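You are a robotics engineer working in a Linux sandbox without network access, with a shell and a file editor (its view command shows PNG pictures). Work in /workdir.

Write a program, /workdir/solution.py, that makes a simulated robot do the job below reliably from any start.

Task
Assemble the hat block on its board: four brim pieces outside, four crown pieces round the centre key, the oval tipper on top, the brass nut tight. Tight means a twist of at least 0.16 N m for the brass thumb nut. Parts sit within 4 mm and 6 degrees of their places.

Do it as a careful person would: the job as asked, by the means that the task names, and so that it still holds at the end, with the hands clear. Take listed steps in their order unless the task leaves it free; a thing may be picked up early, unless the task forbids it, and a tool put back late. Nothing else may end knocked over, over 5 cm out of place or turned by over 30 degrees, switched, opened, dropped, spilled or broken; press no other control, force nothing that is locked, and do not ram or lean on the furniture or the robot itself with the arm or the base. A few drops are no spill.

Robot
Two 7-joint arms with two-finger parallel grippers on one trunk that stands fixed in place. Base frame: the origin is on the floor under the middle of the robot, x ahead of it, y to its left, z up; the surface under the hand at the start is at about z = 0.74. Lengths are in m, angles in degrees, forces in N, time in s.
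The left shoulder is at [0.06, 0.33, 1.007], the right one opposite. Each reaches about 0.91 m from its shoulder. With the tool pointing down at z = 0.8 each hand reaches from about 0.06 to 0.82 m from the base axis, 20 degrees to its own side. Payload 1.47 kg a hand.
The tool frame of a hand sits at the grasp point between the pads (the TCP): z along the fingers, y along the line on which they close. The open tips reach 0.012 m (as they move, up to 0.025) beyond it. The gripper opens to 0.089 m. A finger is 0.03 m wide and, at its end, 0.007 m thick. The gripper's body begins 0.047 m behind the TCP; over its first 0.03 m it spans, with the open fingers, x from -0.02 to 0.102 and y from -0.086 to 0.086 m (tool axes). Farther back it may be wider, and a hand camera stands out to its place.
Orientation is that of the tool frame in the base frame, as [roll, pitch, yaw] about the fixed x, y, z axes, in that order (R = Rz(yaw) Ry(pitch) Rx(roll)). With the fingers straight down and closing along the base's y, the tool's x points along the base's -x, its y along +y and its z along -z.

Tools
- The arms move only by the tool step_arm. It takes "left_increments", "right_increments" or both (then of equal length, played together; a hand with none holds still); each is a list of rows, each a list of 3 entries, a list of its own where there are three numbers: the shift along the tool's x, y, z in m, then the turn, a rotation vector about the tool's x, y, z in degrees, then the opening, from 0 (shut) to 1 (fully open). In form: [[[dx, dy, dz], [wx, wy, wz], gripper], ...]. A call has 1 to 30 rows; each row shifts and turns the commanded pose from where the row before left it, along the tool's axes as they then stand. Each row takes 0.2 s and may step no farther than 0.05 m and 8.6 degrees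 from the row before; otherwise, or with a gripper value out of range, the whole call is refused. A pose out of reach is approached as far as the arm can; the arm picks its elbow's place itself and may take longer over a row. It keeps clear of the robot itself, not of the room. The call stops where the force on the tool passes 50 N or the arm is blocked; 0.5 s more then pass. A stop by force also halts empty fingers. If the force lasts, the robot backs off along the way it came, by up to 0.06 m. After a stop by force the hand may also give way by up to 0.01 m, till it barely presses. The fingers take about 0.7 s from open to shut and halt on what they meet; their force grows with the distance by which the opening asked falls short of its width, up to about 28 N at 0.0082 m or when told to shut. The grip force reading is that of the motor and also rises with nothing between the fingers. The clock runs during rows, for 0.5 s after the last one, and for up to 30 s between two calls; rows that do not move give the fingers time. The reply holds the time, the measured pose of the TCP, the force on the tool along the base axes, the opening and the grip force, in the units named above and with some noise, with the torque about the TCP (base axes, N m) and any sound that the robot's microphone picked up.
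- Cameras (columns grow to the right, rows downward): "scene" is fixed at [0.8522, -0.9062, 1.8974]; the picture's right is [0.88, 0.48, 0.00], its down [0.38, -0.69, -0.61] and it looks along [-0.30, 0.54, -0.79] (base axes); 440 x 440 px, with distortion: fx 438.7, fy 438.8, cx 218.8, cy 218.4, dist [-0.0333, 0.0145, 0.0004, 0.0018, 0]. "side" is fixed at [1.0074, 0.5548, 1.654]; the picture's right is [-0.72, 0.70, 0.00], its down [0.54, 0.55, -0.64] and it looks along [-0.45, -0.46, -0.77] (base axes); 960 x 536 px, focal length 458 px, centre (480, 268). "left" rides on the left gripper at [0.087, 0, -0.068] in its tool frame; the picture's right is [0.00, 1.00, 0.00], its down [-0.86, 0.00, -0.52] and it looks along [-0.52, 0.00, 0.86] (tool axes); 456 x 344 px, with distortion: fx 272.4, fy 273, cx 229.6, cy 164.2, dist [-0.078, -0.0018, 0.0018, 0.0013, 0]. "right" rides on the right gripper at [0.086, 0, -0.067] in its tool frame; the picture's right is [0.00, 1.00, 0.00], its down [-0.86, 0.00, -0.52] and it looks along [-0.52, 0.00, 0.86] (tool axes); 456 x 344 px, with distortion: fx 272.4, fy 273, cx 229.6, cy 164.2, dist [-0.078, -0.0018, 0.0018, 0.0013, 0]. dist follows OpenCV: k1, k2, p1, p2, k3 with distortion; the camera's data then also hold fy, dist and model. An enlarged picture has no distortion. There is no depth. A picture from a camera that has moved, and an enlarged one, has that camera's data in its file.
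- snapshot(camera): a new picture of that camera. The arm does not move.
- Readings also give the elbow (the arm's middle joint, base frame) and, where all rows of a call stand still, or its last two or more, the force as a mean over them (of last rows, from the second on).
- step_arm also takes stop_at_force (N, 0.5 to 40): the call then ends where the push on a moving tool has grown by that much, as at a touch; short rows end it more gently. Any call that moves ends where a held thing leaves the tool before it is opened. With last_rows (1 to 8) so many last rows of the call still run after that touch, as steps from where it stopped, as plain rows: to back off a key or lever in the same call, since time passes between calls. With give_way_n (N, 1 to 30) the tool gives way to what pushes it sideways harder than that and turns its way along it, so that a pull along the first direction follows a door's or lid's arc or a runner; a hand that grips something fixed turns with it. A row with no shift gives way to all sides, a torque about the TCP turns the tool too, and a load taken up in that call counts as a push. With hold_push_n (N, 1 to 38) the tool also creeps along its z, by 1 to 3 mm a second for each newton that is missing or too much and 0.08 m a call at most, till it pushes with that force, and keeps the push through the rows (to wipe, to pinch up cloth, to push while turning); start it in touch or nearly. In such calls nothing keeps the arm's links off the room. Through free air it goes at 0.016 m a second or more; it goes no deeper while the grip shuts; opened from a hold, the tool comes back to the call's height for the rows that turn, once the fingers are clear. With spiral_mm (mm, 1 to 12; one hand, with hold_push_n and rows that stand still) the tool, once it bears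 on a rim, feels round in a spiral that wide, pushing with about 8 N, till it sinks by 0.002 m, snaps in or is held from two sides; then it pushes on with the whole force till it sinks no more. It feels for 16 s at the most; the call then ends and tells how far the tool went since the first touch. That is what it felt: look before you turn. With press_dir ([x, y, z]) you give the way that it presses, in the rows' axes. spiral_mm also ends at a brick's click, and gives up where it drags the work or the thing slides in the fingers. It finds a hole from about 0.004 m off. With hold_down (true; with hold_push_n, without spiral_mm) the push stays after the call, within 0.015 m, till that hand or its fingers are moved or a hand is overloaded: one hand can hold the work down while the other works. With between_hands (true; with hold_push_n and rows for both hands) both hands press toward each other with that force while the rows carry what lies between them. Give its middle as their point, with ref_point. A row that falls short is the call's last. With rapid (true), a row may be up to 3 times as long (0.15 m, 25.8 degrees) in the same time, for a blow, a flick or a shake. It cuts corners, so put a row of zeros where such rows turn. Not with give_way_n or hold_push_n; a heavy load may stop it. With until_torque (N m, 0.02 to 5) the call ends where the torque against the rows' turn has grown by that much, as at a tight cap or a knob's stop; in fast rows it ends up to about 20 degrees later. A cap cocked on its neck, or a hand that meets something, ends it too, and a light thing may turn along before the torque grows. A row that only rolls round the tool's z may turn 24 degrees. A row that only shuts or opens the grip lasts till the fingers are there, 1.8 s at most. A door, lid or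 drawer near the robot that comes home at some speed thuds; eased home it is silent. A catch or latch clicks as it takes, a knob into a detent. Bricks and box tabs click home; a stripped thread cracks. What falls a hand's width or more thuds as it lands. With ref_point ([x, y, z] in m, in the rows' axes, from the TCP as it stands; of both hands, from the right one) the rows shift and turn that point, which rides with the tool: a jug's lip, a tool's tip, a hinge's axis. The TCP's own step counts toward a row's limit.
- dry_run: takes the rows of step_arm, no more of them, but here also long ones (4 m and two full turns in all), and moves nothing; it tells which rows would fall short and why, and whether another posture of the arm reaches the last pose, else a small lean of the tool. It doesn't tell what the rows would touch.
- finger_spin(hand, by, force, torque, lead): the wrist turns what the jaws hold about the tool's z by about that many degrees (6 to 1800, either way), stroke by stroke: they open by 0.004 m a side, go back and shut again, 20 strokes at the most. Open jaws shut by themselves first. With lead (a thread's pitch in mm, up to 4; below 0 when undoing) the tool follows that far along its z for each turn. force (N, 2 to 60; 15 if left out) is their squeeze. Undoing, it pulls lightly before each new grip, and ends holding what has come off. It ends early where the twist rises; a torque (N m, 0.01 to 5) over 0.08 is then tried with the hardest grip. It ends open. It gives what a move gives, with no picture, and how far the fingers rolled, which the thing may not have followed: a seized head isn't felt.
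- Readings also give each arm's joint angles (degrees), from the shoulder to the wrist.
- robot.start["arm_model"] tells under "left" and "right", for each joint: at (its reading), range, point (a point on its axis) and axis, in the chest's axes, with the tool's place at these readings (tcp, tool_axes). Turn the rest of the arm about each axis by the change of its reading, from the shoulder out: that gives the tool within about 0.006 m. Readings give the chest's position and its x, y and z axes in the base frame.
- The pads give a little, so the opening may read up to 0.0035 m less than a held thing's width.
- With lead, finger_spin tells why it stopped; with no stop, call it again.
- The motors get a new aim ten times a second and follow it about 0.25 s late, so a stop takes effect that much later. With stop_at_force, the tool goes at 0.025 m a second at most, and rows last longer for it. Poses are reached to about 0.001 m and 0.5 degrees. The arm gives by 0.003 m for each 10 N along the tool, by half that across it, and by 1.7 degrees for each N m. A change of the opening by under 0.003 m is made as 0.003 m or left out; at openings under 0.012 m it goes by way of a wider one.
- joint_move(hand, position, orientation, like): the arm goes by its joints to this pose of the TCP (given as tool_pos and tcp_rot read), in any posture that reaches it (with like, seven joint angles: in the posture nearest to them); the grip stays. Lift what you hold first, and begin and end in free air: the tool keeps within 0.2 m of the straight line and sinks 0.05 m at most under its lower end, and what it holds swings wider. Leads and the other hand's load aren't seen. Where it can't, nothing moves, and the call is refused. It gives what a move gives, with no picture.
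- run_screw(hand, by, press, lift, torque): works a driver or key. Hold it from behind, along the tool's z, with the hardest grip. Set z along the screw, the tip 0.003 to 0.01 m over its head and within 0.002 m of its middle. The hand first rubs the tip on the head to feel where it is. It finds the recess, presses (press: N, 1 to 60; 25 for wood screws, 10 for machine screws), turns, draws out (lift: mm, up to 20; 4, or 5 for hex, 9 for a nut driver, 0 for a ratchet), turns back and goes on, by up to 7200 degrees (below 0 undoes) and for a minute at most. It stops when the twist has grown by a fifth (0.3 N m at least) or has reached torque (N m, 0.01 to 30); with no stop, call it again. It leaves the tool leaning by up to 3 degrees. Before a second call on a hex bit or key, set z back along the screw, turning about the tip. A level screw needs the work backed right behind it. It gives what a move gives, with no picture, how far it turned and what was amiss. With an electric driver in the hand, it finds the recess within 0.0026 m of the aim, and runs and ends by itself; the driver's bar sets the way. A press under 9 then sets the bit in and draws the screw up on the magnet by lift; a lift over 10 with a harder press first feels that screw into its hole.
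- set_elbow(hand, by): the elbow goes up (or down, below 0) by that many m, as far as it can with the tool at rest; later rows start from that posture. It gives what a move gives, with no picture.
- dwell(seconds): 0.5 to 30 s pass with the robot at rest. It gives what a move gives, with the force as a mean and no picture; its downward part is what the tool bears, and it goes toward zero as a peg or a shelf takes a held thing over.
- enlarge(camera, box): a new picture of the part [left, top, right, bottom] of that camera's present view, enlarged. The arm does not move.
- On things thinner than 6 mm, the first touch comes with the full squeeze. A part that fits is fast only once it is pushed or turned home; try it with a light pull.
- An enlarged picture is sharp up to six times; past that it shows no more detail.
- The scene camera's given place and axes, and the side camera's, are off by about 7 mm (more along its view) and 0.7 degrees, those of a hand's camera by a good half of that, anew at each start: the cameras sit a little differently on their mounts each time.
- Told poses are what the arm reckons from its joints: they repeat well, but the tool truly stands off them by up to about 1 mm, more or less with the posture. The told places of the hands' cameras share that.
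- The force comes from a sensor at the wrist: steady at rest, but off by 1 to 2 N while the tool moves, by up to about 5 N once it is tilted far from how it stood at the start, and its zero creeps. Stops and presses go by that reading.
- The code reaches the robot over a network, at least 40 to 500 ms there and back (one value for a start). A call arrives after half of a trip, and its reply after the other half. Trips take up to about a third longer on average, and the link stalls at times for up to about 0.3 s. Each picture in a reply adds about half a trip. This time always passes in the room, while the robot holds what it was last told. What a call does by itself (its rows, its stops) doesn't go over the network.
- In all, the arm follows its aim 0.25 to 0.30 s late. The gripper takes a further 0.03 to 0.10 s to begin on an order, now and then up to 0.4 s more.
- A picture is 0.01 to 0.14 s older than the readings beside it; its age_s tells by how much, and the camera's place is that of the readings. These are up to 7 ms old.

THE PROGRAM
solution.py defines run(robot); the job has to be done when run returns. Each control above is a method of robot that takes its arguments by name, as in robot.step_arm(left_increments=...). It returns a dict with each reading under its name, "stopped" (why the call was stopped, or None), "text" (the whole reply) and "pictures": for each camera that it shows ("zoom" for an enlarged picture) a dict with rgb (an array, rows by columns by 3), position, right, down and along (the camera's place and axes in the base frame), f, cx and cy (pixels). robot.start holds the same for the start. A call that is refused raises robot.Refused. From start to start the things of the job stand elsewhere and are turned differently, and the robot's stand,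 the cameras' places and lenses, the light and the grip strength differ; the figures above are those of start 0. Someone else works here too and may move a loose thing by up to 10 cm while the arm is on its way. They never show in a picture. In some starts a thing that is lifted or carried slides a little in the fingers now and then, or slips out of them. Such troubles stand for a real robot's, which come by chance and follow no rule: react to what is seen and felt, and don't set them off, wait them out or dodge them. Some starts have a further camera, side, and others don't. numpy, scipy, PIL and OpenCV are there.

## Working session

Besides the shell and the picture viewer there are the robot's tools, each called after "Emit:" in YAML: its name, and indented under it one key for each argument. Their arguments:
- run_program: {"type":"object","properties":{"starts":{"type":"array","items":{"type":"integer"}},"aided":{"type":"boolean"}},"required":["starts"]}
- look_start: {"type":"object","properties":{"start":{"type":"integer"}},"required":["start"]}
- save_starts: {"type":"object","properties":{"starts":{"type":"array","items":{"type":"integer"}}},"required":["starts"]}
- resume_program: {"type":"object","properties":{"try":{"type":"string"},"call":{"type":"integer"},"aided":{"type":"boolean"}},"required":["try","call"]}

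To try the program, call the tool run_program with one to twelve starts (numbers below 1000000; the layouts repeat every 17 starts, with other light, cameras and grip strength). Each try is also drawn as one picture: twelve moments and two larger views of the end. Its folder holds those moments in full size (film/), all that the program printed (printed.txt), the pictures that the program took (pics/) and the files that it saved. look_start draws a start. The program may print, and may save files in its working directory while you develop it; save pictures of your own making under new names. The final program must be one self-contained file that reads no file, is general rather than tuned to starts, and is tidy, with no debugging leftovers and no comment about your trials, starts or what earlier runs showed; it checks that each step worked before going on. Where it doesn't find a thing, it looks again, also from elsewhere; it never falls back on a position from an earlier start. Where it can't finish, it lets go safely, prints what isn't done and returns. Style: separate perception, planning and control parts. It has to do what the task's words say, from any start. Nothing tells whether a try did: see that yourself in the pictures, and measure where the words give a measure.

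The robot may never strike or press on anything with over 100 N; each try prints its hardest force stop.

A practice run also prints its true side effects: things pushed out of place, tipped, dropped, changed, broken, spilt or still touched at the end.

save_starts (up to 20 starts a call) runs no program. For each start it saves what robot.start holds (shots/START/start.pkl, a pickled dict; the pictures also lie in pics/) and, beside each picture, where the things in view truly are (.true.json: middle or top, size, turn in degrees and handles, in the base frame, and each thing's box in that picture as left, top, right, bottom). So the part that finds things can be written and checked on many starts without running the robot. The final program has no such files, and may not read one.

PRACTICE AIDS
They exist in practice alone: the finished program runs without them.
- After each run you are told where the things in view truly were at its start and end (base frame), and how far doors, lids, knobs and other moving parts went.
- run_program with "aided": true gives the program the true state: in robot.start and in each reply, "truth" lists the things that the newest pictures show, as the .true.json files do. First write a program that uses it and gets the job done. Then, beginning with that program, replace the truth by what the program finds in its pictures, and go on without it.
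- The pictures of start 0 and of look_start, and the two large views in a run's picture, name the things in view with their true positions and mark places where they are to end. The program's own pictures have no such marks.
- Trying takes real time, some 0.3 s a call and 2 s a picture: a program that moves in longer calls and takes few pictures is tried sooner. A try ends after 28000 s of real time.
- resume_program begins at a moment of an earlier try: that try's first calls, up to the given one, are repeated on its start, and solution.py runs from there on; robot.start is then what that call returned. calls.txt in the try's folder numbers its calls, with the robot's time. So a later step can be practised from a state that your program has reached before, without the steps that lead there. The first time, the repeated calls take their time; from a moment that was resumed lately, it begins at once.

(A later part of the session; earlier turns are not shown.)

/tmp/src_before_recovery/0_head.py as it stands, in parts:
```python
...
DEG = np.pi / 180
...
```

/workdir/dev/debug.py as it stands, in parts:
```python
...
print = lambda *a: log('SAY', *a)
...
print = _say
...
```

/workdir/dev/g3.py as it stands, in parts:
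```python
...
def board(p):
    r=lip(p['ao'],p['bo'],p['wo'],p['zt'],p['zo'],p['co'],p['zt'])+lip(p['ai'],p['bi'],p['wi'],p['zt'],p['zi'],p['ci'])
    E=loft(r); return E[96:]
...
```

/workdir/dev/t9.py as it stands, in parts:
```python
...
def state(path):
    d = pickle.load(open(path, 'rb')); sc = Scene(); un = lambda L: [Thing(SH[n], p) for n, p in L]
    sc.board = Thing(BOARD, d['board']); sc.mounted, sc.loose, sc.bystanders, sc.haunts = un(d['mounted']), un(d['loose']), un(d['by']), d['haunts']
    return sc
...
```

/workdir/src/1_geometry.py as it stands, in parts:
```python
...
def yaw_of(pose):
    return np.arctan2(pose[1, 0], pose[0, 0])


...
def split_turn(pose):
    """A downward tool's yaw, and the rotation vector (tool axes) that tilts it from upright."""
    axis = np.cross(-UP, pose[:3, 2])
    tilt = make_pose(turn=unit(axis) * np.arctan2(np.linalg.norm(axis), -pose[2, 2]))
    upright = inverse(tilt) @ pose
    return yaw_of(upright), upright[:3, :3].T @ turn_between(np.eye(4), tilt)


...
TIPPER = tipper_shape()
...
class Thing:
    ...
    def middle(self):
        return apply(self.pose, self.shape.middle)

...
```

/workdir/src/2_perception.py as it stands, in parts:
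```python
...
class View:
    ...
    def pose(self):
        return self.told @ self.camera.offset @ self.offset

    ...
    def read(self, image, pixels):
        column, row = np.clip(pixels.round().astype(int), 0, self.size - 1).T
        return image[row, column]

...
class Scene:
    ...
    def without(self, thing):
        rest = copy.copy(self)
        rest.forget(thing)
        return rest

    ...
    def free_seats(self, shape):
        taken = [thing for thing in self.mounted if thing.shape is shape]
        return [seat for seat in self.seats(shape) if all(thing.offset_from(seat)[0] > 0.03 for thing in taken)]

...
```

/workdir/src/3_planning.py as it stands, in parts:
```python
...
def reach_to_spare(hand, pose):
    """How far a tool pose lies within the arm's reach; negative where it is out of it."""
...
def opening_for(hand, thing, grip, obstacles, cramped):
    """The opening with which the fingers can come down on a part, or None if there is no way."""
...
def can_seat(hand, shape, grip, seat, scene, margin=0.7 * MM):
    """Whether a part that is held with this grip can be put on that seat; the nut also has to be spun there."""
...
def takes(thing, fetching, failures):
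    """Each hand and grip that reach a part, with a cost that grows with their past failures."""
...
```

```bash
cd /workdir && cat dev/build.sh dev/slip.sh dev/sum.sh dev/show.sh dev/t9.py dev/lib.py dev/debug.py; ls dev; cat dev/x_slip.py 2>/dev/null; ls runs | tail -15
```

```text
#!/bin/sh
# build.sh [debug [state.pkl [hand]]]: concatenates src/ into solution.py
cd /workdir; cat src/*.py > solution.py
[ "$1" = debug ] && { echo "_RESUME, _STOCK = '$2', '$3'" >> solution.py; cat dev/debug.py >> solution.py; }
python3 -c "import solution" && rm -rf __pycache__
#!/bin/sh
cd /workdir; dev/build.sh debug $2 $3; echo "_P = $1" >> solution.py; cat dev/x_slip.py >> solution.py; python3 -c "import solution"; rm -rf __pycache__
#!/bin/sh
for r in /workdir/runs/$1*; do echo "== $(basename $r)"; grep -E "SAY|DROPPING|Traceback|Error|FETCH|STROKE|FALLEN|WIGGLE|sound|END" $r/printed.txt | sed 's/ cpu [0-9.]*$//; s/spots.*TRUTH/TRUTH/; s/array//g; s/SAY //' | grep -v "assembled and" | cut -c1-${W:-170}; done
#!/bin/sh
# show.sh DIR FROM TO : the log between two calls
awk -F'[[ ]' -v a=${2:-0} -v b=${3:-99999} '($2>=a && $2<=b) || !/^\[/' runs/$1*/printed.txt | grep -v '^ *$' | grep -v 'force on the tool changed' | sed 's/ cpu [0-9.]*$//; s/ e ([^)]*)//; s/-0\.0\b/0/g; s/\b0\.0\b/0/g' | cut -c1-${W:-200}
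import sys, pickle, time
exec(open('/workdir/dev/lib.py').read())
SH = {s.name: s for s in (BOARD, HAT, *PARTS)}
def state(path):
    d = pickle.load(open(path, 'rb')); sc = Scene(); un = lambda L: [Thing(SH[n], p) for n, p in L]
    sc.board = Thing(BOARD, d['board']); sc.mounted, sc.loose, sc.bystanders, sc.haunts = un(d['mounted']), un(d['loose']), un(d['by']), d['haunts']
    return sc
def mv(m):
    if m is None: return 'None'
    if isinstance(m, Stroke): return 'STROKE %s %s %s slant %.0f to %s' % (m.thing.shape.name, *m.means, slant_of(m.legs[0][1][0]) / DEG, m.legs[-1][1][-1][:3, 3].round(3))
    return '%s %s c%.1f slant %.0f %s lean %.0f->%.0f' % (m.thing.shape.name, m.hand, m.grip.cost, slant_of(m.thing.pose @ m.grip.pose) / DEG, m.goal[:2, 3].round(2), lean_of(m.thing.pose) / DEG, lean_of(m.goal) / DEG)
if __name__ == '__main__':
  for p in sys.argv[1:]:
    sc = state(p)
    for t in [t for t in sc.loose if not t.standing]:
        t0 = time.time()
        print(p[-22:], t.shape.name, t.middle.round(2), '|', mv(plan_tipping(sc, t, Counter(), False)), '|', mv(plan_shift(sc, t, Counter(), False)), '|', mv(plan_dragging(sc, t, Counter())), '%.1f' % (time.time() - t0))
import sys,pickle,glob,time,os
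from PIL import Image, ImageDraw
_g=globals()
for f in sorted(glob.glob('/workdir/src/*.py')): exec(compile(open(f).read(),f,'exec'),_g)
def load(s): return pickle.load(open(f'/workdir/runs/007_start{s}/data.pkl','rb'))
STARTS=[0,1,2,5,6,8,10,11,13,37]
NAMES={'block board':BOARD,'long brim piece':LONG_BRIM,'short brim piece':SHORT_BRIM,'short crown piece':SHORT_CROWN,'long crown piece':LONG_CROWN,'centre key block':KEY,'oval tipper':TIPPER,'brass thumb nut':NUT,'blocked hat':HAT}
def true_things(truth):
    out=[]
    for t in truth:
        if t['name'] not in NAMES: continue
        s=NAMES[t['name']]; P=flat_pose(0,0,0,t['yaw']*DEG); P[:3,3]=np.array(t['centre'])-P[:3,:3]@s.middle
        if abs(P[2,3]-.74)<.003: P[2,3]=.74
        out.append(Thing(s,P))
    return out
def pic(rep): return list(rep['pictures'].values())[0]
def mont(ims,out='/workdir/m1.png',cols=3,scale=1.0):
    ims=[Image.fromarray(i).convert('RGB') for i in ims]
    w=int(max(i.width for i in ims)*scale); h=int(max(i.height for i in ims)*scale)
    W=Image.new('RGB',(w*cols,h*((len(ims)+cols-1)//cols)))
    for k,i in enumerate(ims):
        i=i.resize((int(i.width*scale),int(i.height*scale)),Image.BICUBIC)
        ImageDraw.Draw(i).text((3,3),str(k),fill=(255,255,0))
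        W.paste(i,((k%cols)*w,(k//cols)*h))
    W.save(out)
def tool_of(rep,h):
    return make_pose(rep[h+'_tool_pos'],Rotation.from_euler('xyz',rep[h+'_tcp_rot'],degrees=True).as_rotvec())
def views_of(s):
    d=load(s); cams={k:Camera() for k in('left','right','scene','side')}; V=[]
    for kind,cam,mv,sn in d[1:]:
        g=[apply(tool_of(mv,cam),c) for c in gripper_solid(mv[cam+'_finger_gap']).in_view] if cam in HANDS else []
        v=View(cams[cam],pic(sn),g); v.kind=kind; v.name=cam; v.truth=true_things(sn['truth']); V.append(v)
    for k,c in cams.items(): c.tint=table_tint([v for v in V if v.name==k])
    return V,cams
def classes(v):
    im=np.zeros_like(v.rgb)
    for k,c in dict(table=(60,120,60),dark=(0,0,160),brass=(255,255,0),wood=(255,220,160),red=(255,0,0),purple=(255,0,255)).items(): im[v.colours[k]]=c
    im[~v.clear]=v.rgb[~v.clear]; return im
def overlay(v,things,others=None,sc=2):
    im=cv2.resize(v.rgb,None,fx=sc,fy=sc,interpolation=cv2.INTER_CUBIC)
    for c in contours_of([v],things,things if others is None else others,1*MM):
        for u,s in zip(c.pixels,c.support()):
            cv2.circle(im,tuple(np.round(((u+.5)*sc-.5)*8).astype(int)),7,(0,255,255) if s>.4 else (255,0,0),-1,cv2.LINE_AA,3)
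    return im
SH={s.name:s for s in (BOARD,HAT,*PARTS)}
class Shot:
    """One logged look of a debug run."""
    def __init__(s,e):
        s.n,s.hand,s.tool,s.gap,lp,off,tint,vs,s.truth,things,ln=e
        s.cam=Camera(); s.cam.offset,s.cam.tint=off,tint; g=[apply(s.tool,c) for c in gripper_solid(s.gap).in_view]; s.views=[]
        for d in vs:
            T=d['told']; s.views.append(View(s.cam,dict(rgb=d['rgb'],position=T[:3,3],right=T[:3,0],down=T[:3,1],along=T[:3,2],f=d['focal'][0],fy=d['focal'][1],cx=d['centre'][0],cy=d['centre'][1],dist=d['lens']),g))
        s.held=Thing(SH[ln],s.tool@lp) if ln else None
        s.scene=Scene()
        for nm,P,m in things:
            t=Thing(SH[nm],P)
            s.scene.mounted.append(t) if m else s.scene.add([t])
def shots(run): return {e[0]:Shot(e) for e in pickle.load(open(glob.glob(f'/workdir/runs/{run}*/views.pkl')[0],'rb'))}


# ---- dev wrapper ----
import pickle, time, traceback, os
from PIL import Image
_S = dict(n=0, t=0, truth=[], views=[])
_NAMES={'block board':BOARD,'long brim piece':LONG_BRIM,'short brim piece':SHORT_BRIM,'short crown piece':SHORT_CROWN,'long crown piece':LONG_CROWN,'centre key block':KEY,'oval tipper':TIPPER,'brass thumb nut':NUT}
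_print = print
def log(*a): _print('[%d %.0f]' % (_S['n'], _S['t']), *a, flush=True)
print = lambda *a: log('SAY', *a)
def _six(P): return '(%s|%s)' % (' '.join('%.1f' % v for v in P[:3, 3] * 1e3), ' '.join('%.1f' % v for v in turn_between(np.eye(4), P) / DEG))
def _diff(A, B): return '(%s|%s)' % (' '.join('%.1f' % v for v in (A - B)[:3, 3] * 1e3), ' '.join('%.1f' % v for v in turn_between(B, A) / DEG))
def _overlay(v, things, others, sc=2):
    im = cv2.resize(v.rgb, None, fx=sc, fy=sc, interpolation=cv2.INTER_CUBIC)
    for c in contours_of([v], things, others, 1 * MM):
        for u, s in zip(c.pixels, c.support()):
            cv2.circle(im, tuple(np.round(((u + .5) * sc - .5) * 8).astype(int)), 7, (0, 255, 255) if s > .4 else (255, 0, 0), -1, cv2.LINE_AA, 3)
    return im
def _save(tag, views, things, others):
    if len(views) > 2: return
    Image.fromarray(np.hstack([cv2.resize(_overlay(v, things, others), (912, 688)) for v in views])).save('o%03d_%s.jpg' % (_S['n'], tag), quality=85)
def _true_rel():
    T = [t for t in _S['truth'] if t['name'] in _NAMES]
    b = [t for t in T if t['name'] == 'block board']
    if not b: return ''
    b = b[0]; B = flat_pose(*b['centre'][:2], .74, b['yaw'] * DEG); out = []
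    for t in T:
        s = _NAMES[t['name']]; c = apply(inverse(B), np.array(t['centre']))
        if s is BOARD or np.hypot(*c[:2]) > .16: continue
        k = min((0, 1), key=lambda k: np.linalg.norm(c * [1 - 2 * k, 1 - 2 * k, 1] - s.seat - s.middle))
        d = (c * [1 - 2 * k, 1 - 2 * k, 1] - s.seat - s.middle) * 1e3
        out.append('%s(%.1f %.1f %.1f|%.0f t%s)' % (''.join(w[0] for w in s.name.split()), *d, (t['yaw'] - b['yaw'] + 90) % 180 - 90, t.get('tilt')))
    return 'TRUE board %s %s ' % (b['centre'][:2], b['yaw']) + ' '.join(out)
class _Robot:
    def __init__(s, r): s.r = r; s.start = r.start; s.Refused = r.Refused
    def __getattr__(s, name):
        f = getattr(s.r, name)
        def g(**k):
            _S['n'] += 1
            rep = f(**k)
            _S['t'] = rep.get('time', _S['t'])
            if name in ('step_arm', 'joint_move', 'finger_spin'):
                h = k.get('hand') or [x for x in HANDS if x + '_increments' in k][0]
                M = make_pose(rep[h + '_tool_pos'], Rotation.from_euler('xyz', rep[h + '_tcp_rot'], degrees=True).as_rotvec())
                C = _S.get('cmd' + h, M)
                if name == 'joint_move': C = make_pose(k['position'], Rotation.from_euler('xyz', k['orientation'], degrees=True).as_rotvec())
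                elif name == 'step_arm' and not rep['stopped']:
                    for r in k[h + '_increments']: C = C @ make_pose(r[0], np.array(r[1]) * DEG)
                else: C = M
                _S['cmd' + h] = C; _S['e'] = _diff(M, C)
            if rep.get('truth'): _S['truth'] = rep['truth']
            if rep.get('stopped'): log('  stopped', name, rep['stopped'][:150])
            if name == 'finger_spin' or 'spiral_mm' in k: log('  spin', [l for l in rep['text'].split('\n') if not l.startswith(('left', 'right', 'chest', 'time')) or l.startswith(h + '_f') or l.startswith(h + '_t') or l.startswith(h + '_w')], rep['stopped'])
            elif 'sound' in rep.get('text', '') or 'heard' in rep.get('text', ''): log('  sound', [l for l in rep['text'].split('\n') if 'sound' in l or 'heard' in l])
            return rep
        return g
def _wrap(owner, name, after):
    f = owner[name] if isinstance(owner, dict) else getattr(owner, name)
    def g(*a, **k):
        t0 = time.process_time(); r = f(*a, **k); _S['cpu'] = time.process_time() - t0; after(r, *a, **k); return r
    if isinstance(owner, dict): owner[name] = g
    else: setattr(owner, name, g)
Arm.force = property(lambda s: np.array(s.rig.readings[s.hand + '_wrist_force']))
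def _move(m):
    if isinstance(m, Stroke): return 'STROKE %s %s %s at %s slant %.0f to %s' % (m.thing.shape.name, *m.means, m.thing.middle.round(3), slant_of(m.legs[0][1][0]) / DEG, m.legs[-1][1][-1][:3, 3].round(3))
    y, t = split_turn(m.grip.pose); return '%s %s at %s c%.1f p%.0f r%.0f g(%.0f,%.0f) o%.0f %s' % (m.thing.shape.name, m.hand, m.thing.middle[:2].round(3), m.grip.cost, t[1] / DEG, t[0] / DEG, *(m.grip.pose[:2, 3] * 1e3), m.opening * 1e3, 'seat%s' % m.goal[:2, 3].round(2) if m.seating else 'FETCH%s lean %.0f->%.0f' % (m.goal[:2, 3].round(2), lean_of(m.thing.pose) / DEG, lean_of(m.goal) / DEG))
def _plan(r, job, shape): _S['grip'] = r.grip.pose if isinstance(r, Move) else None; log('PLAN', _move(r), 'cpu %.1f' % _S['cpu'])
_SH = {s.name: s for s in (BOARD, HAT, *PARTS)}
def _dump(job):
    sc = job.scene; pk = lambda L: [(t.shape.name, t.pose) for t in L]
    pickle.dump(dict(board=sc.board and sc.board.pose, mounted=pk(sc.mounted), loose=pk(sc.loose), by=pk(sc.bystanders), haunts=sc.haunts, cams={h: (a.camera.offset, a.camera.tint) for h, a in job.rig.arms.items()}), open('state%04d.pkl' % _S['n'], 'wb'))
def _restore(job):
    d = pickle.load(open(_RESUME, 'rb')); sc = job.scene; un = lambda L: [Thing(_SH[n], p) for n, p in L]
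    sc.board = Thing(BOARD, d['board']); sc.mounted, sc.loose, sc.bystanders, sc.haunts = un(d['mounted']), un(d['loose']), un(d['by']), d['haunts']
    for h, a in job.rig.arms.items(): a.camera.offset, a.camera.tint = d['cams'][h]
    _S['n'] = int(_RESUME[-8:-4]); job.rounds = 1
    if _STOCK:
        move = next(filter(None, possible_moves(sc, job.unmounted()[0], Counter())))
        sc.forget(move.thing); job.arm = job.rig.arms[_STOCK]; _S['grip'] = move.grip.pose; job.grip = move.grip
        try: job.take_stock()
        except Trouble as t: log('TROUBLE in stock', t)
_plan0 = Job.plan
def _plan1(job, *a): _dump(job); return _plan0(job, *a)
Job.plan = _plan1
if _RESUME: Job.get_bearings = _restore
_wrap(Job, 'plan', _plan)
_wrap(Arm, 'square_up', lambda r, arm, target: log('  square', _diff(arm.pose, target)))
_wrap(Arm, 'feel', lambda r, arm, target, *a, **k: log('  feel', 'TOUCH' if r else '', _diff(arm.pose, target), 'e', _S['e'], arm.force, arm.rig.readings[arm.hand + '_joint angles'] if r else ''))
_wrap(Arm, 'set_gap', lambda r, arm, gap: log('  gap %.1f -> %.1f' % (gap * 1e3, arm.gap * 1e3), 'e', _S['e'], arm.force))
def _look(r, arm, *a, **k):
    _S['last'] = r
    _S['views'].append((_S['n'], arm.hand, arm.pose, arm.gap, arm.load and arm.load.pose, arm.camera.offset, arm.camera.tint, [dict(rgb=v.rgb, told=v.told, focal=v.focal, centre=v.centre, lens=v.lens) for v in r], _S['truth'], [(t.shape.name, t.pose, t in _S['job'].scene.mounted) for t in _S['job'].scene.things], arm.load and arm.load.shape.name))
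_wrap(Arm, 'look', _look)
def _held(r, views, held, tool, others):
    log('  held %.2f' % r, _six(inverse(tool) @ held.pose @ _S['grip']), 'cpu %.1f' % _S['cpu']); _S['held'] = held
    _save('held', views, [held], [held, *others])
_wrap(globals(), 'measure_held', _held)
def _asm(r, sc, views, held=(), **k):
    B = sc.board.pose
    log('  asm', r, '%.2f' % (sc.assembly_sureness(views, held) or 0), (B[:3, 3] * 1e3).round(1), '%.2f' % (yaw_of(B) / DEG), ' '.join(_six(inverse(min(sc.seats(t.shape), key=lambda s: sum(pose_gap(s, t.pose)))) @ t.pose).replace(' 0.0|0.0 0.0', '|').replace('-0.0', '0.0') for t in sc.mounted[-3:]), 'cpu %.1f' % _S['cpu'])
    _save('asm', views, [*sc.assembly, *held], [*sc.things, *held])
_wrap(Scene, 'measure_assembly', _asm)
def _loose(r, sc, views, thing, *a, **k):
    if len(views) <= 2:
        log('  loose', r and '%.2f' % r, (thing.middle * 1e3).round(1), '%.1f' % (yaw_of(thing.pose) / DEG)); _save('loose', views, [thing], sc.things)
_wrap(Scene, 'measure_part', _loose)
_wrap(globals(), 'find_anyhow', lambda r, tr, shape, g: log('FALLEN', shape.name, '%.2f' % r[0], r[1] and (r[1].middle.round(3), r[1].pose[2, :3].round(2), '%.0f' % (r[1].raised * 1e3)), 'spots', np.round(tr.spots, 2).tolist(), len(g), 'TRUTH', [(t['centre'], t.get('tilt')) for t in _S['truth'] if _NAMES.get(t['name']) is shape], 'cpu %.1f' % _S['cpu']))
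_wrap(Scene, 'update', lambda r, sc, views, *a: log('UPDATE', r, len(views), 'missing', [s.name for s in sc.missing(*a)], 'cpu %.1f' % _S['cpu']))
_wrap(Job, 'inspect', lambda r, job, *a: log('INSP', ' '.join('%.2f' % (sureness(_S['last'], t, job.scene.things) or -1) for t in job.scene.mounted), _true_rel()))
_wrap(Scene, 'measure_nut', lambda r, sc, views: (log('  nut', r and '%.1f' % (r * 1e3), '%.2f' % (sureness(views, sc.on_board(NUT), sc.things) or -1), _true_rel().split('tn')[-1]), _save('nut', views, sc.assembly, sc.things)))
def _say(*a):
    log('SAY', *a)
    if not a[0].startswith('Not done'): log('  TRUTH', ' '.join('%s%s y%s t%s' % (''.join(w[0] for w in t['name'].split()), t['centre'], t.get('yaw'), t.get('tilt')) for t in _S['truth'] if t['name'] in _NAMES and t.get('tilt')))
print = _say
_wrap(Job, 'get_bearings', lambda r, job: log('CAL', *[_six(a.camera.offset) for a in job.rig.arms.values()]))
_wrap(Arm, 'wiggle', lambda r, arm: log('  WIGGLE', r, arm.force))
_init = Job.__init__
def _new(self, robot): _S['job'] = self; _init(self, robot)
Job.__init__ = _new
_run = run
def run(robot):
    try: _run(_Robot(robot))
    except Exception: _print(traceback.format_exc())
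    finally: pickle.dump(_S['views'], open('views.pkl', 'wb'))
    log('END', _true_rel())
    _print(' ' * 2600)
base.py
build.sh
col.py
debug.py
dm.py
drop.sh
ed.py
exp1.py
exp2.py
fit0.py
g1.py
g2.py
g3.py
g4.py
g5.py
g6.py
g7.py
g8.py
g9.py
gather.py
held.sh
lib.py
mont.py
pb.pkl
pc.pkl
pk.py
show.sh
slip.sh
sum.sh
t1.py
t10.py
t2.py
t3.py
t4.py
t5.py
t6.py
t7.py
t8.py
t9.py
v.sh
var.sh
x_drop.py
x_nut.py
x_one.py
x_slip.py
x_stroke.py
x_tip.py
x_var.py
x_yaw.py

_step0, _take0 = Arm.step, Job.take
def _take(job, move):
    if 'rnd' not in _S: _S['rnd'] = np.random.default_rng(int(job.scene.board.pose[0, 3] * 1e7) % 9973)
    r = _S['rnd']; key = (len(job.scene.mounted), 'dropped')
    _S['at'] = r.integers(3, 34) if move.seating and key not in _S and r.random() < _P.get(move.thing.shape, _P[None]) else None
    if _S['at']: _S[key] = 1
    _take0(job, move)
def _step(arm, poses, **o):
    at = _S.get('at')
    if not arm.load or at is None: return _step0(arm, poses, **o)
    if o: _S['at'] = None; return _step0(arm, poses, **o)
    if at >= len(poses): _S['at'] -= len(poses); return _step0(arm, poses, **o)
    poses = [*poses, poses[-1], poses[-1]][:at + 2]; _S['at'] = None
    steps = [inverse(a) @ b for a, b in zip([arm.aim, *poses], poses)]
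    rows = [[s[:3, 3].tolist(), (turn_between(np.eye(4), s) / DEG).tolist(), 0.0 if k < at else min(1, (arm.gap + 0.006) / FULL_GAP)] for k, s in enumerate(steps)]
    log('DROPPING', arm.load.shape.name, 'row', at, poses[at][:3, 3].round(2)); arm.load = None
    arm.call('step_arm', **{arm.hand + '_increments': rows[:30]}); arm.step([arm.aim] * 2)
    raise Trouble('the part left the fingers')
Arm.step, Job.take = _step, _take
041_start107
041_start108
041_start109
041_start110
041_start111
042_start112
042_start113
042_start114
042_start115
042_start116
042_start117
042_start118
042_start119
042_start120
042_start121
```

```bash
cd /workdir && export OMP_NUM_THREADS=1 OPENBLAS_NUM_THREADS=1; W=220 dev/sum.sh 042_start121 | tail -22; cat > /tmp/a.py <<'E'
import sys
sys.argv=['x']
__name__='x'
exec(open('/workdir/dev/t9.py').read())
sc=state('/workdir/runs/042_start121/state0785.pkl')
print(sc.board.pose[:3,3], yaw_of(sc.board.pose)/DEG)
for t in sc.loose+sc.bystanders: print(t.shape.name,t.middle.round(3),yaw_of(t.pose)/DEG,t.standing)
t=[t for t in sc.loose if t.shape is TIPPER][0]
for c,h,g in sorted(takes(t,False,Counter()),key=lambda o:o[0]):
    print(round(c,2),h,split_turn(g.pose)[1].round(2),[ (round(reach_to_spare(h,s@g.pose),3),can_seat(h,TIPPER,g,s,sc.without(t))) for s in sc.free_seats(TIPPER)],opening_for(h,t,g,sc.things,False),opening_for(h,t,g,sc.things,True))
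E
python3 /tmp/a.py; dev/build.sh
```

```text
[762 1286]   sound ['heard: thud']
[763 1287] Looking again, because the part left the fingers.
[785 1309] PLAN tipper right at [ 0.291 -0.239] c6.0 p22 r-12 g(-1,4) o74 FETCH[ 0.28 -0.12] lean 0->0
[798 1337] Looking again, because the part left the fingers.
[821 1366] PLAN tipper right at [ 0.298 -0.236] c5.3 p-15 r13 g(-2,4) o74 FETCH[ 0.28 -0.12] lean 0->0
[841 1409]   sound ['heard: thud, thud, thud']
[841 1409] Looking again, because the part left the fingers.
[857 1429] FALLEN tipper 0.37 (([ 0.258, -0.487,  0.845]), ([ 0.01, -1.  , -0.04]), '79') TRUTH [([0.61, -0.104, 0.011], 180)]
[901 1507] FALLEN tipper 0.15 (([ 0.769, -0.616,  0.923]), ([0.43, 0.05, 0.9 ]), '147') TRUTH [([0.61, -0.104, 0.011], 180)]
[916 1535] FALLEN tipper 0.00 (([0.428, 0.083, 0.871]), ([ 0., -0.,  1.]), '120') TRUTH [([0.61, -0.104, 0.011], 180)]
[931 1559] FALLEN tipper 0.00 (([0.425, 0.083, 0.871]), ([ 0., -0.,  1.]), '120') TRUTH [([0.61, -0.104, 0.011], 180)]
[975 1627] FALLEN tipper 0.21 (([ 0.418, -0.608,  0.964]), ([-0.23,  0.83, -0.51]), '194') TRUTH [([0.61, -0.104, 0.011], 180)]
[990 1656] FALLEN tipper 0.00 (([0.429, 0.088, 0.871]), ([ 0., -0.,  1.]), '120') TRUTH [([0.61, -0.104, 0.011], 180)]
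[1005 1678] FALLEN tipper 0.00 (([0.43 , 0.087, 0.871]), ([0., 0., 1.]), '120') TRUTH [([0.61, -0.104, 0.011], 180)]
[1049 1750] FALLEN tipper 0.27 (([ 0.517, -0.627,  0.803]), ([ 0.12, -0.57,  0.81]), '36') TRUTH [([0.61, -0.104, 0.011], 180)]
[1064 1780] FALLEN tipper 0.00 (([0.427, 0.087, 0.871]), ([0., 0., 1.]), '120') TRUTH [([0.61, -0.104, 0.011], 180)]
[1079 1802] FALLEN tipper 0.00 (([0.43 , 0.084, 0.871]), ([ 0., -0.,  1.]), '120') TRUTH [([0.61, -0.104, 0.011], 180)]
[1079 1802] Giving up, because the tipper was not found.
[1080 1806] Not done: a tipper is not on the board.
[1080 1806] Not done: a thumb nut is not on the board.
[1080 1806] Not done: the nut is not tight.
[1080 1806] END TRUE board [0.43, 0.087] -91.0 lbp(-1.6 0.5 -0.8|0 t0) lbp(0.4 -0.5 -0.8|0 t0) sbp(1.5 0.1 -0.8|0 t0) sbp(0.5 -0.9 -0.8|0 t0) scp(0.3 -0.9 -0.3|0 t0) scp(1.3 -0.9 -0.3|0 t0) lcp(0.0 0.8 -0.3|0 t0) lcp(1.1
[0.42967103 0.08499221 0.74079546] 88.93632776203569
thumb nut [ 0.333 -0.205  0.75 ] -3.0673920333801936 True
tipper [ 0.291 -0.239  0.75 ] 120.20565785658368 True
hat [0.758 0.097 0.793] 0.0 True
0.03 right [0. 0. 0.] [(np.float64(0.153), True), (np.float64(0.153), True)] None None
0.06 right [0. 0. 0.] [(np.float64(0.153), True), (np.float64(0.153), True)] None None
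0.48 right [-0.   -0.14 -0.  ] [(np.float64(0.18), True), (np.float64(0.124), True)] None None
0.5 right [-0.   -0.14 -0.  ] [(np.float64(0.124), True), (np.float64(0.18), True)] None None
0.52 right [-0.    0.14  0.  ] [(np.float64(0.124), True), (np.float64(0.18), True)] None None
0.56 right [-0.    0.14  0.  ] [(np.float64(0.18), True), (np.float64(0.124), True)] None None
1.01 right [-0.   -0.26  0.  ] [(np.float64(0.203), True), (np.float64(0.099), True)] None None
1.02 right [-0.   -0.26  0.  ] [(np.float64(0.099), True), (np.float64(0.203), True)] None None
1.07 right [-0.    0.26 -0.  ] [(np.float64(0.099), True), (np.float64(0.203), True)] None None
1.12 right [-0.    0.26 -0.  ] [(np.float64(0.203), True), (np.float64(0.099), True)] None None
1.74 right [-0.    0.38 -0.  ] [(np.float64(0.075), True), (np.float64(0.224), True)] None None
1.79 right [-0.    0.38  0.  ] [(np.float64(0.224), True), (np.float64(0.075), True)] None None
2.64 right [-0.    0.52  0.  ] [(np.float64(0.048), True), (np.float64(0.246), True)] None None
2.68 right [-0.    0.52  0.  ] [(np.float64(0.246), True), (np.float64(0.048), True)] None None
2.78 left [0. 0. 0.] [(np.float64(0.253), True), (np.float64(0.253), True)] None None
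3.25 left [-0.   -0.14 -0.  ] [(np.float64(0.239), True), (np.float64(0.235), True)] None None
3.26 left [-0.    0.14  0.  ] [(np.float64(0.235), True), (np.float64(0.239), True)] None None
3.68 right [-0.    0.66 -0.  ] [(np.float64(0.021), True), (np.float64(0.249), True)] None None
3.72 right [-0.    0.66 -0.  ] [(np.float64(0.249), True), (np.float64(0.021), True)] None None
3.77 left [-0.   -0.26  0.  ] [(np.float64(0.221), True), (np.float64(0.22), True)] None None
3.79 left [-0.    0.26 -0.  ] [(np.float64(0.22), True), (np.float64(0.221), True)] None None
4.42 left [-0.    0.38 -0.  ] [(np.float64(0.206), True), (np.float64(0.203), True)] None None
5.29 left [-0.    0.52  0.  ] [(np.float64(0.193), True), (np.float64(0.182), True)] None None
6.3 left [-0.    0.66 -0.  ] [(np.float64(0.182), True), (np.float64(0.161), True)] None None
```

Emit:
run_program:
  starts: [200,201,202,203]

```text
start 200: the program ran to its end; ended at 1203 s after 559 calls; force stops 0; side effects: none; picture: runs/043_start200/film.png
truly, at the start (base frame, m): block board middle [0.45, -0.02, 0.817], turned -90.0 degrees; long brim piece middle [0.336, 0.331, 0.751], turned -102.0 degrees; long brim piece middle [0.524, 0.321, 0.751], turned -112.0 degrees; short brim piece middle [0.837, 0.275, 0.751], turned 92.0 degrees; short brim piece middle [0.612, 0.534, 0.751], turned -92.0 degrees; short crown piece middle [0.531, -0.327, 0.79], turned 151.0 degrees; short crown piece middle [0.362, -0.373, 0.79], turned 179.0 degrees; long crown piece middle [0.665, -0.231, 0.79], turned -177.0 degrees; long crown piece middle [0.746, -0.374, 0.79], turned -54.0 degrees; centre key block middle [0.558, -0.54, 0.798], turned -49.0 degrees; oval tipper middle [0.325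, -0.261, 0.75], turned -56.0 degrees; brass thumb nut middle [0.29, -0.489, 0.75], turned 0.0 degrees; blocked hat middle [0.81, 0.0, 0.792], turned -90.0 degrees
truly, at the end (base frame, m): block board middle [0.45, -0.02, 0.817], turned -90.0 degrees; long brim piece middle [0.543, -0.021, 0.771], turned -90.0 degrees; long brim piece middle [0.358, -0.02, 0.771], turned 90.0 degrees; short brim piece middle [0.45, 0.1, 0.771], turned 90.0 degrees; short brim piece middle [0.45, -0.139, 0.771], turned -90.0 degrees; short crown piece middle [0.45, 0.044, 0.81], turned 90.0 degrees; short crown piece middle [0.45, -0.085, 0.81], turned -90.0 degrees; long crown piece middle [0.505, -0.02, 0.81], turned -90.0 degrees; long crown piece middle [0.395, -0.02, 0.81], turned 90.0 degrees; centre key block middle [0.449, -0.02, 0.818], turned 90.0 degrees; oval tipper middle [0.45, -0.019, 0.87], turned 90.0 degrees; brass thumb nut middle [0.45, -0.02, 0.891], turned 92.0 degrees
Looking again, because the long brim piece is not where it was.
Looking again, because the part left the fingers.
The hat block is assembled and its nut is tight.

start 201: the program ran to its end; ended at 1064 s after 494 calls; force stops 0; side effects: none; picture: runs/043_start201/film.png
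truly, at the start (base frame, m): block board middle [0.466, 0.082, 0.817], turned -89.0 degrees; long brim piece middle [0.352, 0.431, 0.751], turned -95.0 degrees; long brim piece middle [0.5, 0.392, 0.751], turned 92.0 degrees; short brim piece middle [0.759, 0.392, 0.751], turned 85.0 degrees; short brim piece middle [0.648, 0.488, 0.751], turned -88.0 degrees; short crown piece middle [0.413, -0.164, 0.79], turned -54.0 degrees; short crown piece middle [0.325, -0.327, 0.79], turned -84.0 degrees; long crown piece middle [0.604, -0.156, 0.79], turned 24.0 degrees; long crown piece middle [0.647, -0.388, 0.79], turned -57.0 degrees; centre key block middle [0.375, -0.442, 0.798], turned 87.0 degrees; oval tipper middle [0.31, -0.181, 0.75], turned -104.0 degrees; brass thumb nut middle [0.469, -0.309, 0.75], turned 122.0 degrees
truly, at the end (base frame, m): block board middle [0.466, 0.082, 0.817], turned -89.0 degrees; long brim piece middle [0.374, 0.082, 0.771], turned 90.0 degrees; long brim piece middle [0.559, 0.084, 0.771], turned -89.0 degrees; short brim piece middle [0.465, 0.201, 0.771], turned 91.0 degrees; short brim piece middle [0.468, -0.037, 0.771], turned -89.0 degrees; short crown piece middle [0.465, 0.147, 0.81], turned 90.0 degrees; short crown piece middle [0.467, 0.018, 0.81], turned -89.0 degrees; long crown piece middle [0.411, 0.081, 0.81], turned 91.0 degrees; long crown piece middle [0.521, 0.083, 0.81], turned -89.0 degrees; centre key block middle [0.465, 0.081, 0.818], turned -89.0 degrees; oval tipper middle [0.465, 0.082, 0.87], turned -89.0 degrees; brass thumb nut middle [0.466, 0.082, 0.891], turned 89.0 degrees
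The hat block is assembled and its nut is tight.

start 202: the program ran to its end; ended at 1454 s after 748 calls; force stops 0; side effects: none; picture: runs/043_start202/film.png
truly, at the start (base frame, m): block board middle [0.479, 0.132, 0.817], turned 173.0 degrees; long brim piece middle [0.351, 0.47, 0.751], turned -91.0 degrees; long brim piece middle [0.484, 0.494, 0.751], turned -82.0 degrees; short brim piece middle [0.669, 0.433, 0.751], turned 85.0 degrees; short brim piece middle [0.651, 0.607, 0.751], turned 93.0 degrees; short crown piece middle [0.431, -0.174, 0.79], turned 122.0 degrees; short crown piece middle [0.617, -0.332, 0.79], turned -150.0 degrees; long crown piece middle [0.589, -0.093, 0.79], turned 9.0 degrees; long crown piece middle [0.686, -0.238, 0.79], turned -6.0 degrees; centre key block middle [0.363, -0.368, 0.798], turned -115.0 degrees; oval tipper middle [0.321, -0.189, 0.75], turned 101.0 degrees; brass thumb nut middle [0.511, -0.194, 0.75], turned -9.0 degrees
truly, at the end (base frame, m): block board middle [0.48, 0.132, 0.817], turned 173.0 degrees; long brim piece middle [0.468, 0.04, 0.771], turned 173.0 degrees; long brim piece middle [0.491, 0.224, 0.771], turned -6.0 degrees; short brim piece middle [0.599, 0.118, 0.771], turned -6.0 degrees; short brim piece middle [0.362, 0.145, 0.771], turned 174.0 degrees; short crown piece middle [0.544, 0.124, 0.81], turned -7.0 degrees; short crown piece middle [0.416, 0.14, 0.81], turned 174.0 degrees; long crown piece middle [0.473, 0.077, 0.81], turned 173.0 degrees; long crown piece middle [0.487, 0.187, 0.81], turned -7.0 degrees; centre key block middle [0.479, 0.132, 0.818], turned 173.0 degrees; oval tipper middle [0.48, 0.133, 0.87], turned -7.0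 degrees; brass thumb nut middle [0.48, 0.132, 0.891], turned -5.0 degrees
The centre key did not go in; trying again.
The centre key did not go in; trying again.
The centre key did not go in; trying again.
The centre key did not go in; trying again.
The centre key did not go in; trying again.
The centre key did not go in; trying again.
Looking again, because the centre key would not go into its seat.
The centre key did not go in; trying again.
The centre key did not go in; trying again.
The centre key did not go in; trying again.
The centre key did not go in; trying again.
The centre key did not go in; trying again.
The hat block is assembled and its nut is tight.

start 203: the program ran to its end; ended at 1070 s after 531 calls; force stops 0; side effects: none; picture: runs/043_start203/film.png
truly, at the start (base frame, m): block board middle [0.445, 0.088, 0.817], turned -93.0 degrees; long brim piece middle [0.29, 0.403, 0.751], turned -96.0 degrees; long brim piece middle [0.434, 0.399, 0.751], turned -89.0 degrees; short brim piece middle [0.634, 0.364, 0.751], turned 65.0 degrees; short brim piece middle [0.595, 0.576, 0.751], turned 84.0 degrees; short crown piece middle [0.414, -0.137, 0.79], turned -107.0 degrees; short crown piece middle [0.386, -0.24, 0.79], turned 79.0 degrees; long crown piece middle [0.576, -0.129, 0.79], turned -3.0 degrees; long crown piece middle [0.538, -0.301, 0.79], turned -1.0 degrees; centre key block middle [0.426, -0.455, 0.798], turned -114.0 degrees; oval tipper middle [0.286, -0.176, 0.75], turned -108.0 degrees; brass thumb nut middle [0.383, -0.355, 0.75], turned 102.0 degrees
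truly, at the end (base frame, m): block board middle [0.445, 0.088, 0.817], turned -93.0 degrees; long brim piece middle [0.538, 0.082, 0.771], turned -93.0 degrees; long brim piece middle [0.352, 0.092, 0.771], turned 87.0 degrees; short brim piece middle [0.452, 0.206, 0.771], turned 86.0 degrees; short brim piece middle [0.438, -0.032, 0.771], turned -94.0 degrees; short crown piece middle [0.441, 0.023, 0.81], turned -93.0 degrees; short crown piece middle [0.448, 0.152, 0.81], turned 87.0 degrees; long crown piece middle [0.499, 0.085, 0.81], turned -93.0 degrees; long crown piece middle [0.391, 0.092, 0.81], turned 87.0 degrees; centre key block middle [0.445, 0.088, 0.818], turned -93.0 degrees; oval tipper middle [0.446, 0.088, 0.87], turned -93.0 degrees; brass thumb nut middle [0.445, 0.088, 0.891], turned 63.0 degrees
Looking again, because the long brim piece is not where it was.
The hat block is assembled and its nut is tight.
```

```bash
cd /workdir; ls runs/043_start202 runs/043_start202/film; ls runs/043_start202/pics | wc -l; wc -l runs/043_start202/calls.txt; sed -n 395,470p runs/043_start202/calls.txt | cut -c1-220
```

```text
runs/043_start202:
calls.txt
film
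film.png
pics
printed.txt
solution.py

runs/043_start202/film:
00_0s.png
01_35s.png
02_109s.png
03_161s.png
04_228s.png
05_318s.png
06_492s.png
07_678s.png
08_835s.png
09_979s.png
10_1219s.png
11_1454s.png
436
748 runs/043_start202/calls.txt
395 634.5 s snapshot
396 634.6 s enlarge
397 636.1 s step_arm
398 637.5 s step_arm
399 638.7 s step_arm
400 640.0 s step_arm
401 641.3 s step_arm
402 643.5 s step_arm
403 646.9 s step_arm
404 649.1 s step_arm
405 649.2 s snapshot
406 651.7 s step_arm
407 668.9 s step_arm
408 669.8 s step_arm
409 669.9 s snapshot
410 672.5 s step_arm
411 672.5 s snapshot
412 672.7 s enlarge
413 673.8 s step_arm
414 675.2 s step_arm
415 677.6 s step_arm
416 680.7 s step_arm
417 680.8 s snapshot
418 682.8 s step_arm
419 688.0 s step_arm
420 688.9 s step_arm
421 690.2 s step_arm
422 690.3 s snapshot
423 693.6 s step_arm
424 704.2 s step_arm
425 705.0 s step_arm
426 705.1 s snapshot
427 707.8 s step_arm
428 707.9 s snapshot
429 708.0 s enlarge
430 709.1 s step_arm
431 710.4 s step_arm
432 711.6 s step_arm
433 712.8 s step_arm
434 714.0 s step_arm
435 716.2 s step_arm
436 719.6 s step_arm
437 721.9 s step_arm
438 722.0 s snapshot
439 724.9 s step_arm
440 741.7 s step_arm
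441 742.5 s step_arm
442 742.6 s snapshot
443 745.1 s step_arm
444 745.2 s snapshot
445 745.3 s enlarge
446 746.6 s step_arm
447 747.8 s step_arm
448 749.0 s step_arm
449 750.2 s step_arm
450 751.6 s step_arm
451 754.0 s step_arm
452 757.4 s step_arm
453 759.6 s step_arm
454 759.7 s snapshot
455 762.6 s step_arm
456 779.4 s step_arm
457 780.5 s step_arm
458 780.5 s snapshot
459 782.1 s step_arm
460 782.2 s snapshot
461 782.3 s enlarge
462 783.8 s step_arm
463 785.0 s step_arm
464 786.1 s step_arm
465 788.6 s step_arm
466 791.8 s step_arm
467 794.0 s step_arm
468 794.1 s snapshot
469 796.3 s step_arm
470 813.5 s step_arm
```

View /workdir/runs/043_start202/film.png

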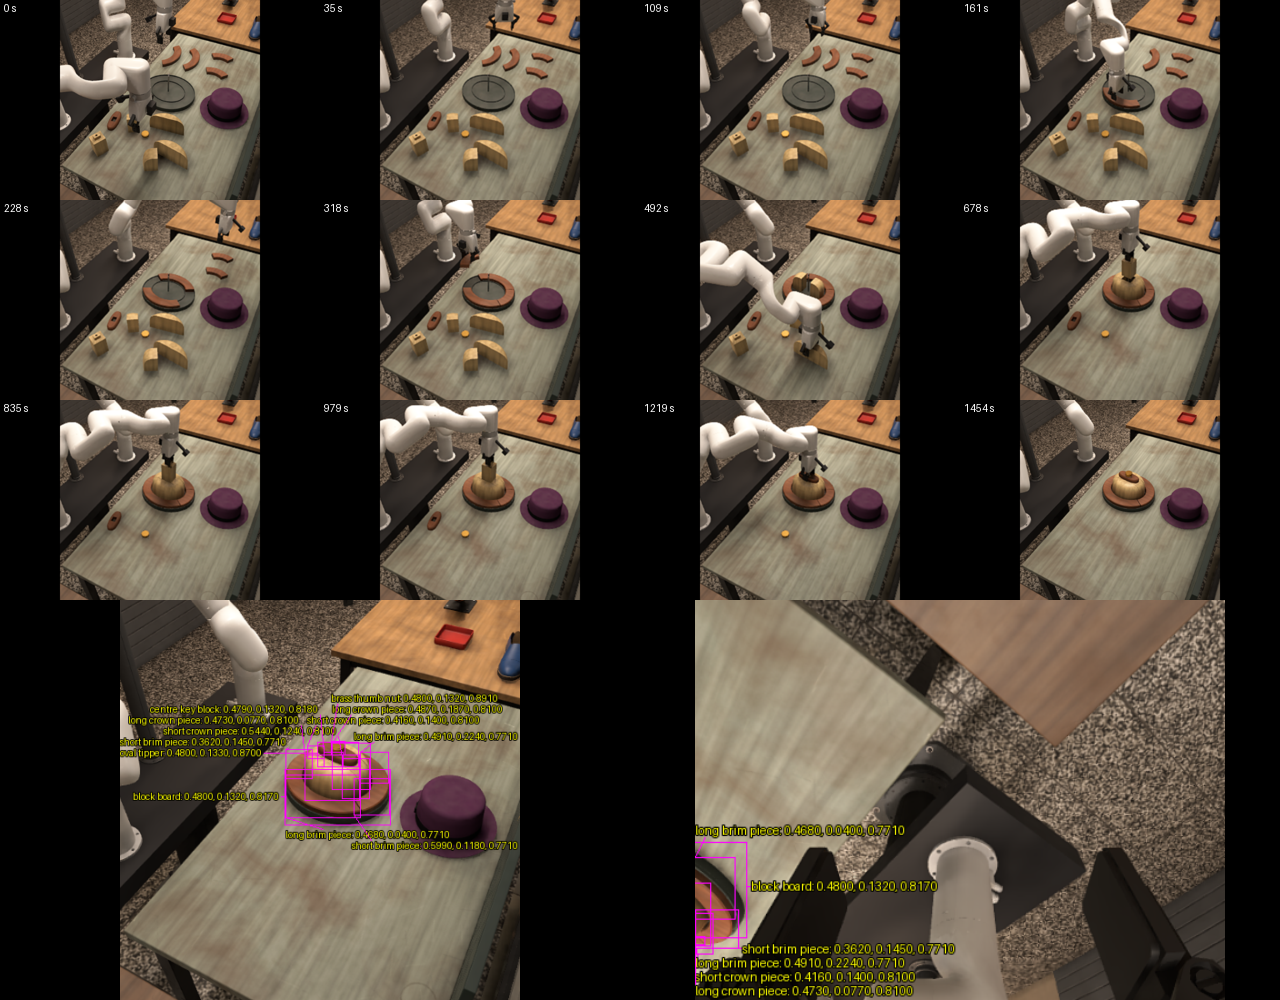

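```bash
cd /workdir && dev/build.sh debug
```

```text
(no output)
```

Emit:
run_program:
  starts: [202]
  aided: true

```text
start 202: the program ran to its end; ended at 967 s after 504 calls; force stops 0; side effects: none; picture: runs/044_start202/film.png
truly, at the start (base frame, m): block board middle [0.479, 0.132, 0.817], turned 173.0 degrees; long brim piece middle [0.351, 0.47, 0.751], turned -91.0 degrees; long brim piece middle [0.484, 0.494, 0.751], turned -82.0 degrees; short brim piece middle [0.669, 0.433, 0.751], turned 85.0 degrees; short brim piece middle [0.651, 0.607, 0.751], turned 93.0 degrees; short crown piece middle [0.431, -0.174, 0.79], turned 122.0 degrees; short crown piece middle [0.617, -0.332, 0.79], turned -150.0 degrees; long crown piece middle [0.589, -0.093, 0.79], turned 9.0 degrees; long crown piece middle [0.686, -0.238, 0.79], turned -6.0 degrees; centre key block middle [0.363, -0.368, 0.798], turned -115.0 degrees; oval tipper middle [0.321, -0.189, 0.75], turned 101.0 degrees; brass thumb nut middle [0.511, -0.194, 0.75], turned -9.0 degrees
truly, at the end (base frame, m): block board middle [0.479, 0.132, 0.817], turned 173.0 degrees; long brim piece middle [0.468, 0.04, 0.771], turned 173.0 degrees; long brim piece middle [0.491, 0.224, 0.771], turned -7.0 degrees; short brim piece middle [0.599, 0.118, 0.771], turned -6.0 degrees; short brim piece middle [0.361, 0.146, 0.771], turned 174.0 degrees; short crown piece middle [0.543, 0.125, 0.81], turned -6.0 degrees; short crown piece middle [0.415, 0.139, 0.81], turned 173.0 degrees; long crown piece middle [0.473, 0.078, 0.81], turned 174.0 degrees; long crown piece middle [0.486, 0.186, 0.81], turned -7.0 degrees; centre key block middle [0.48, 0.133,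 0.818], turned 173.0 degrees; oval tipper middle [0.48, 0.133, 0.87], turned -7.0 degrees; brass thumb nut middle [0.479, 0.132, 0.891], turned -10.0 degrees
```

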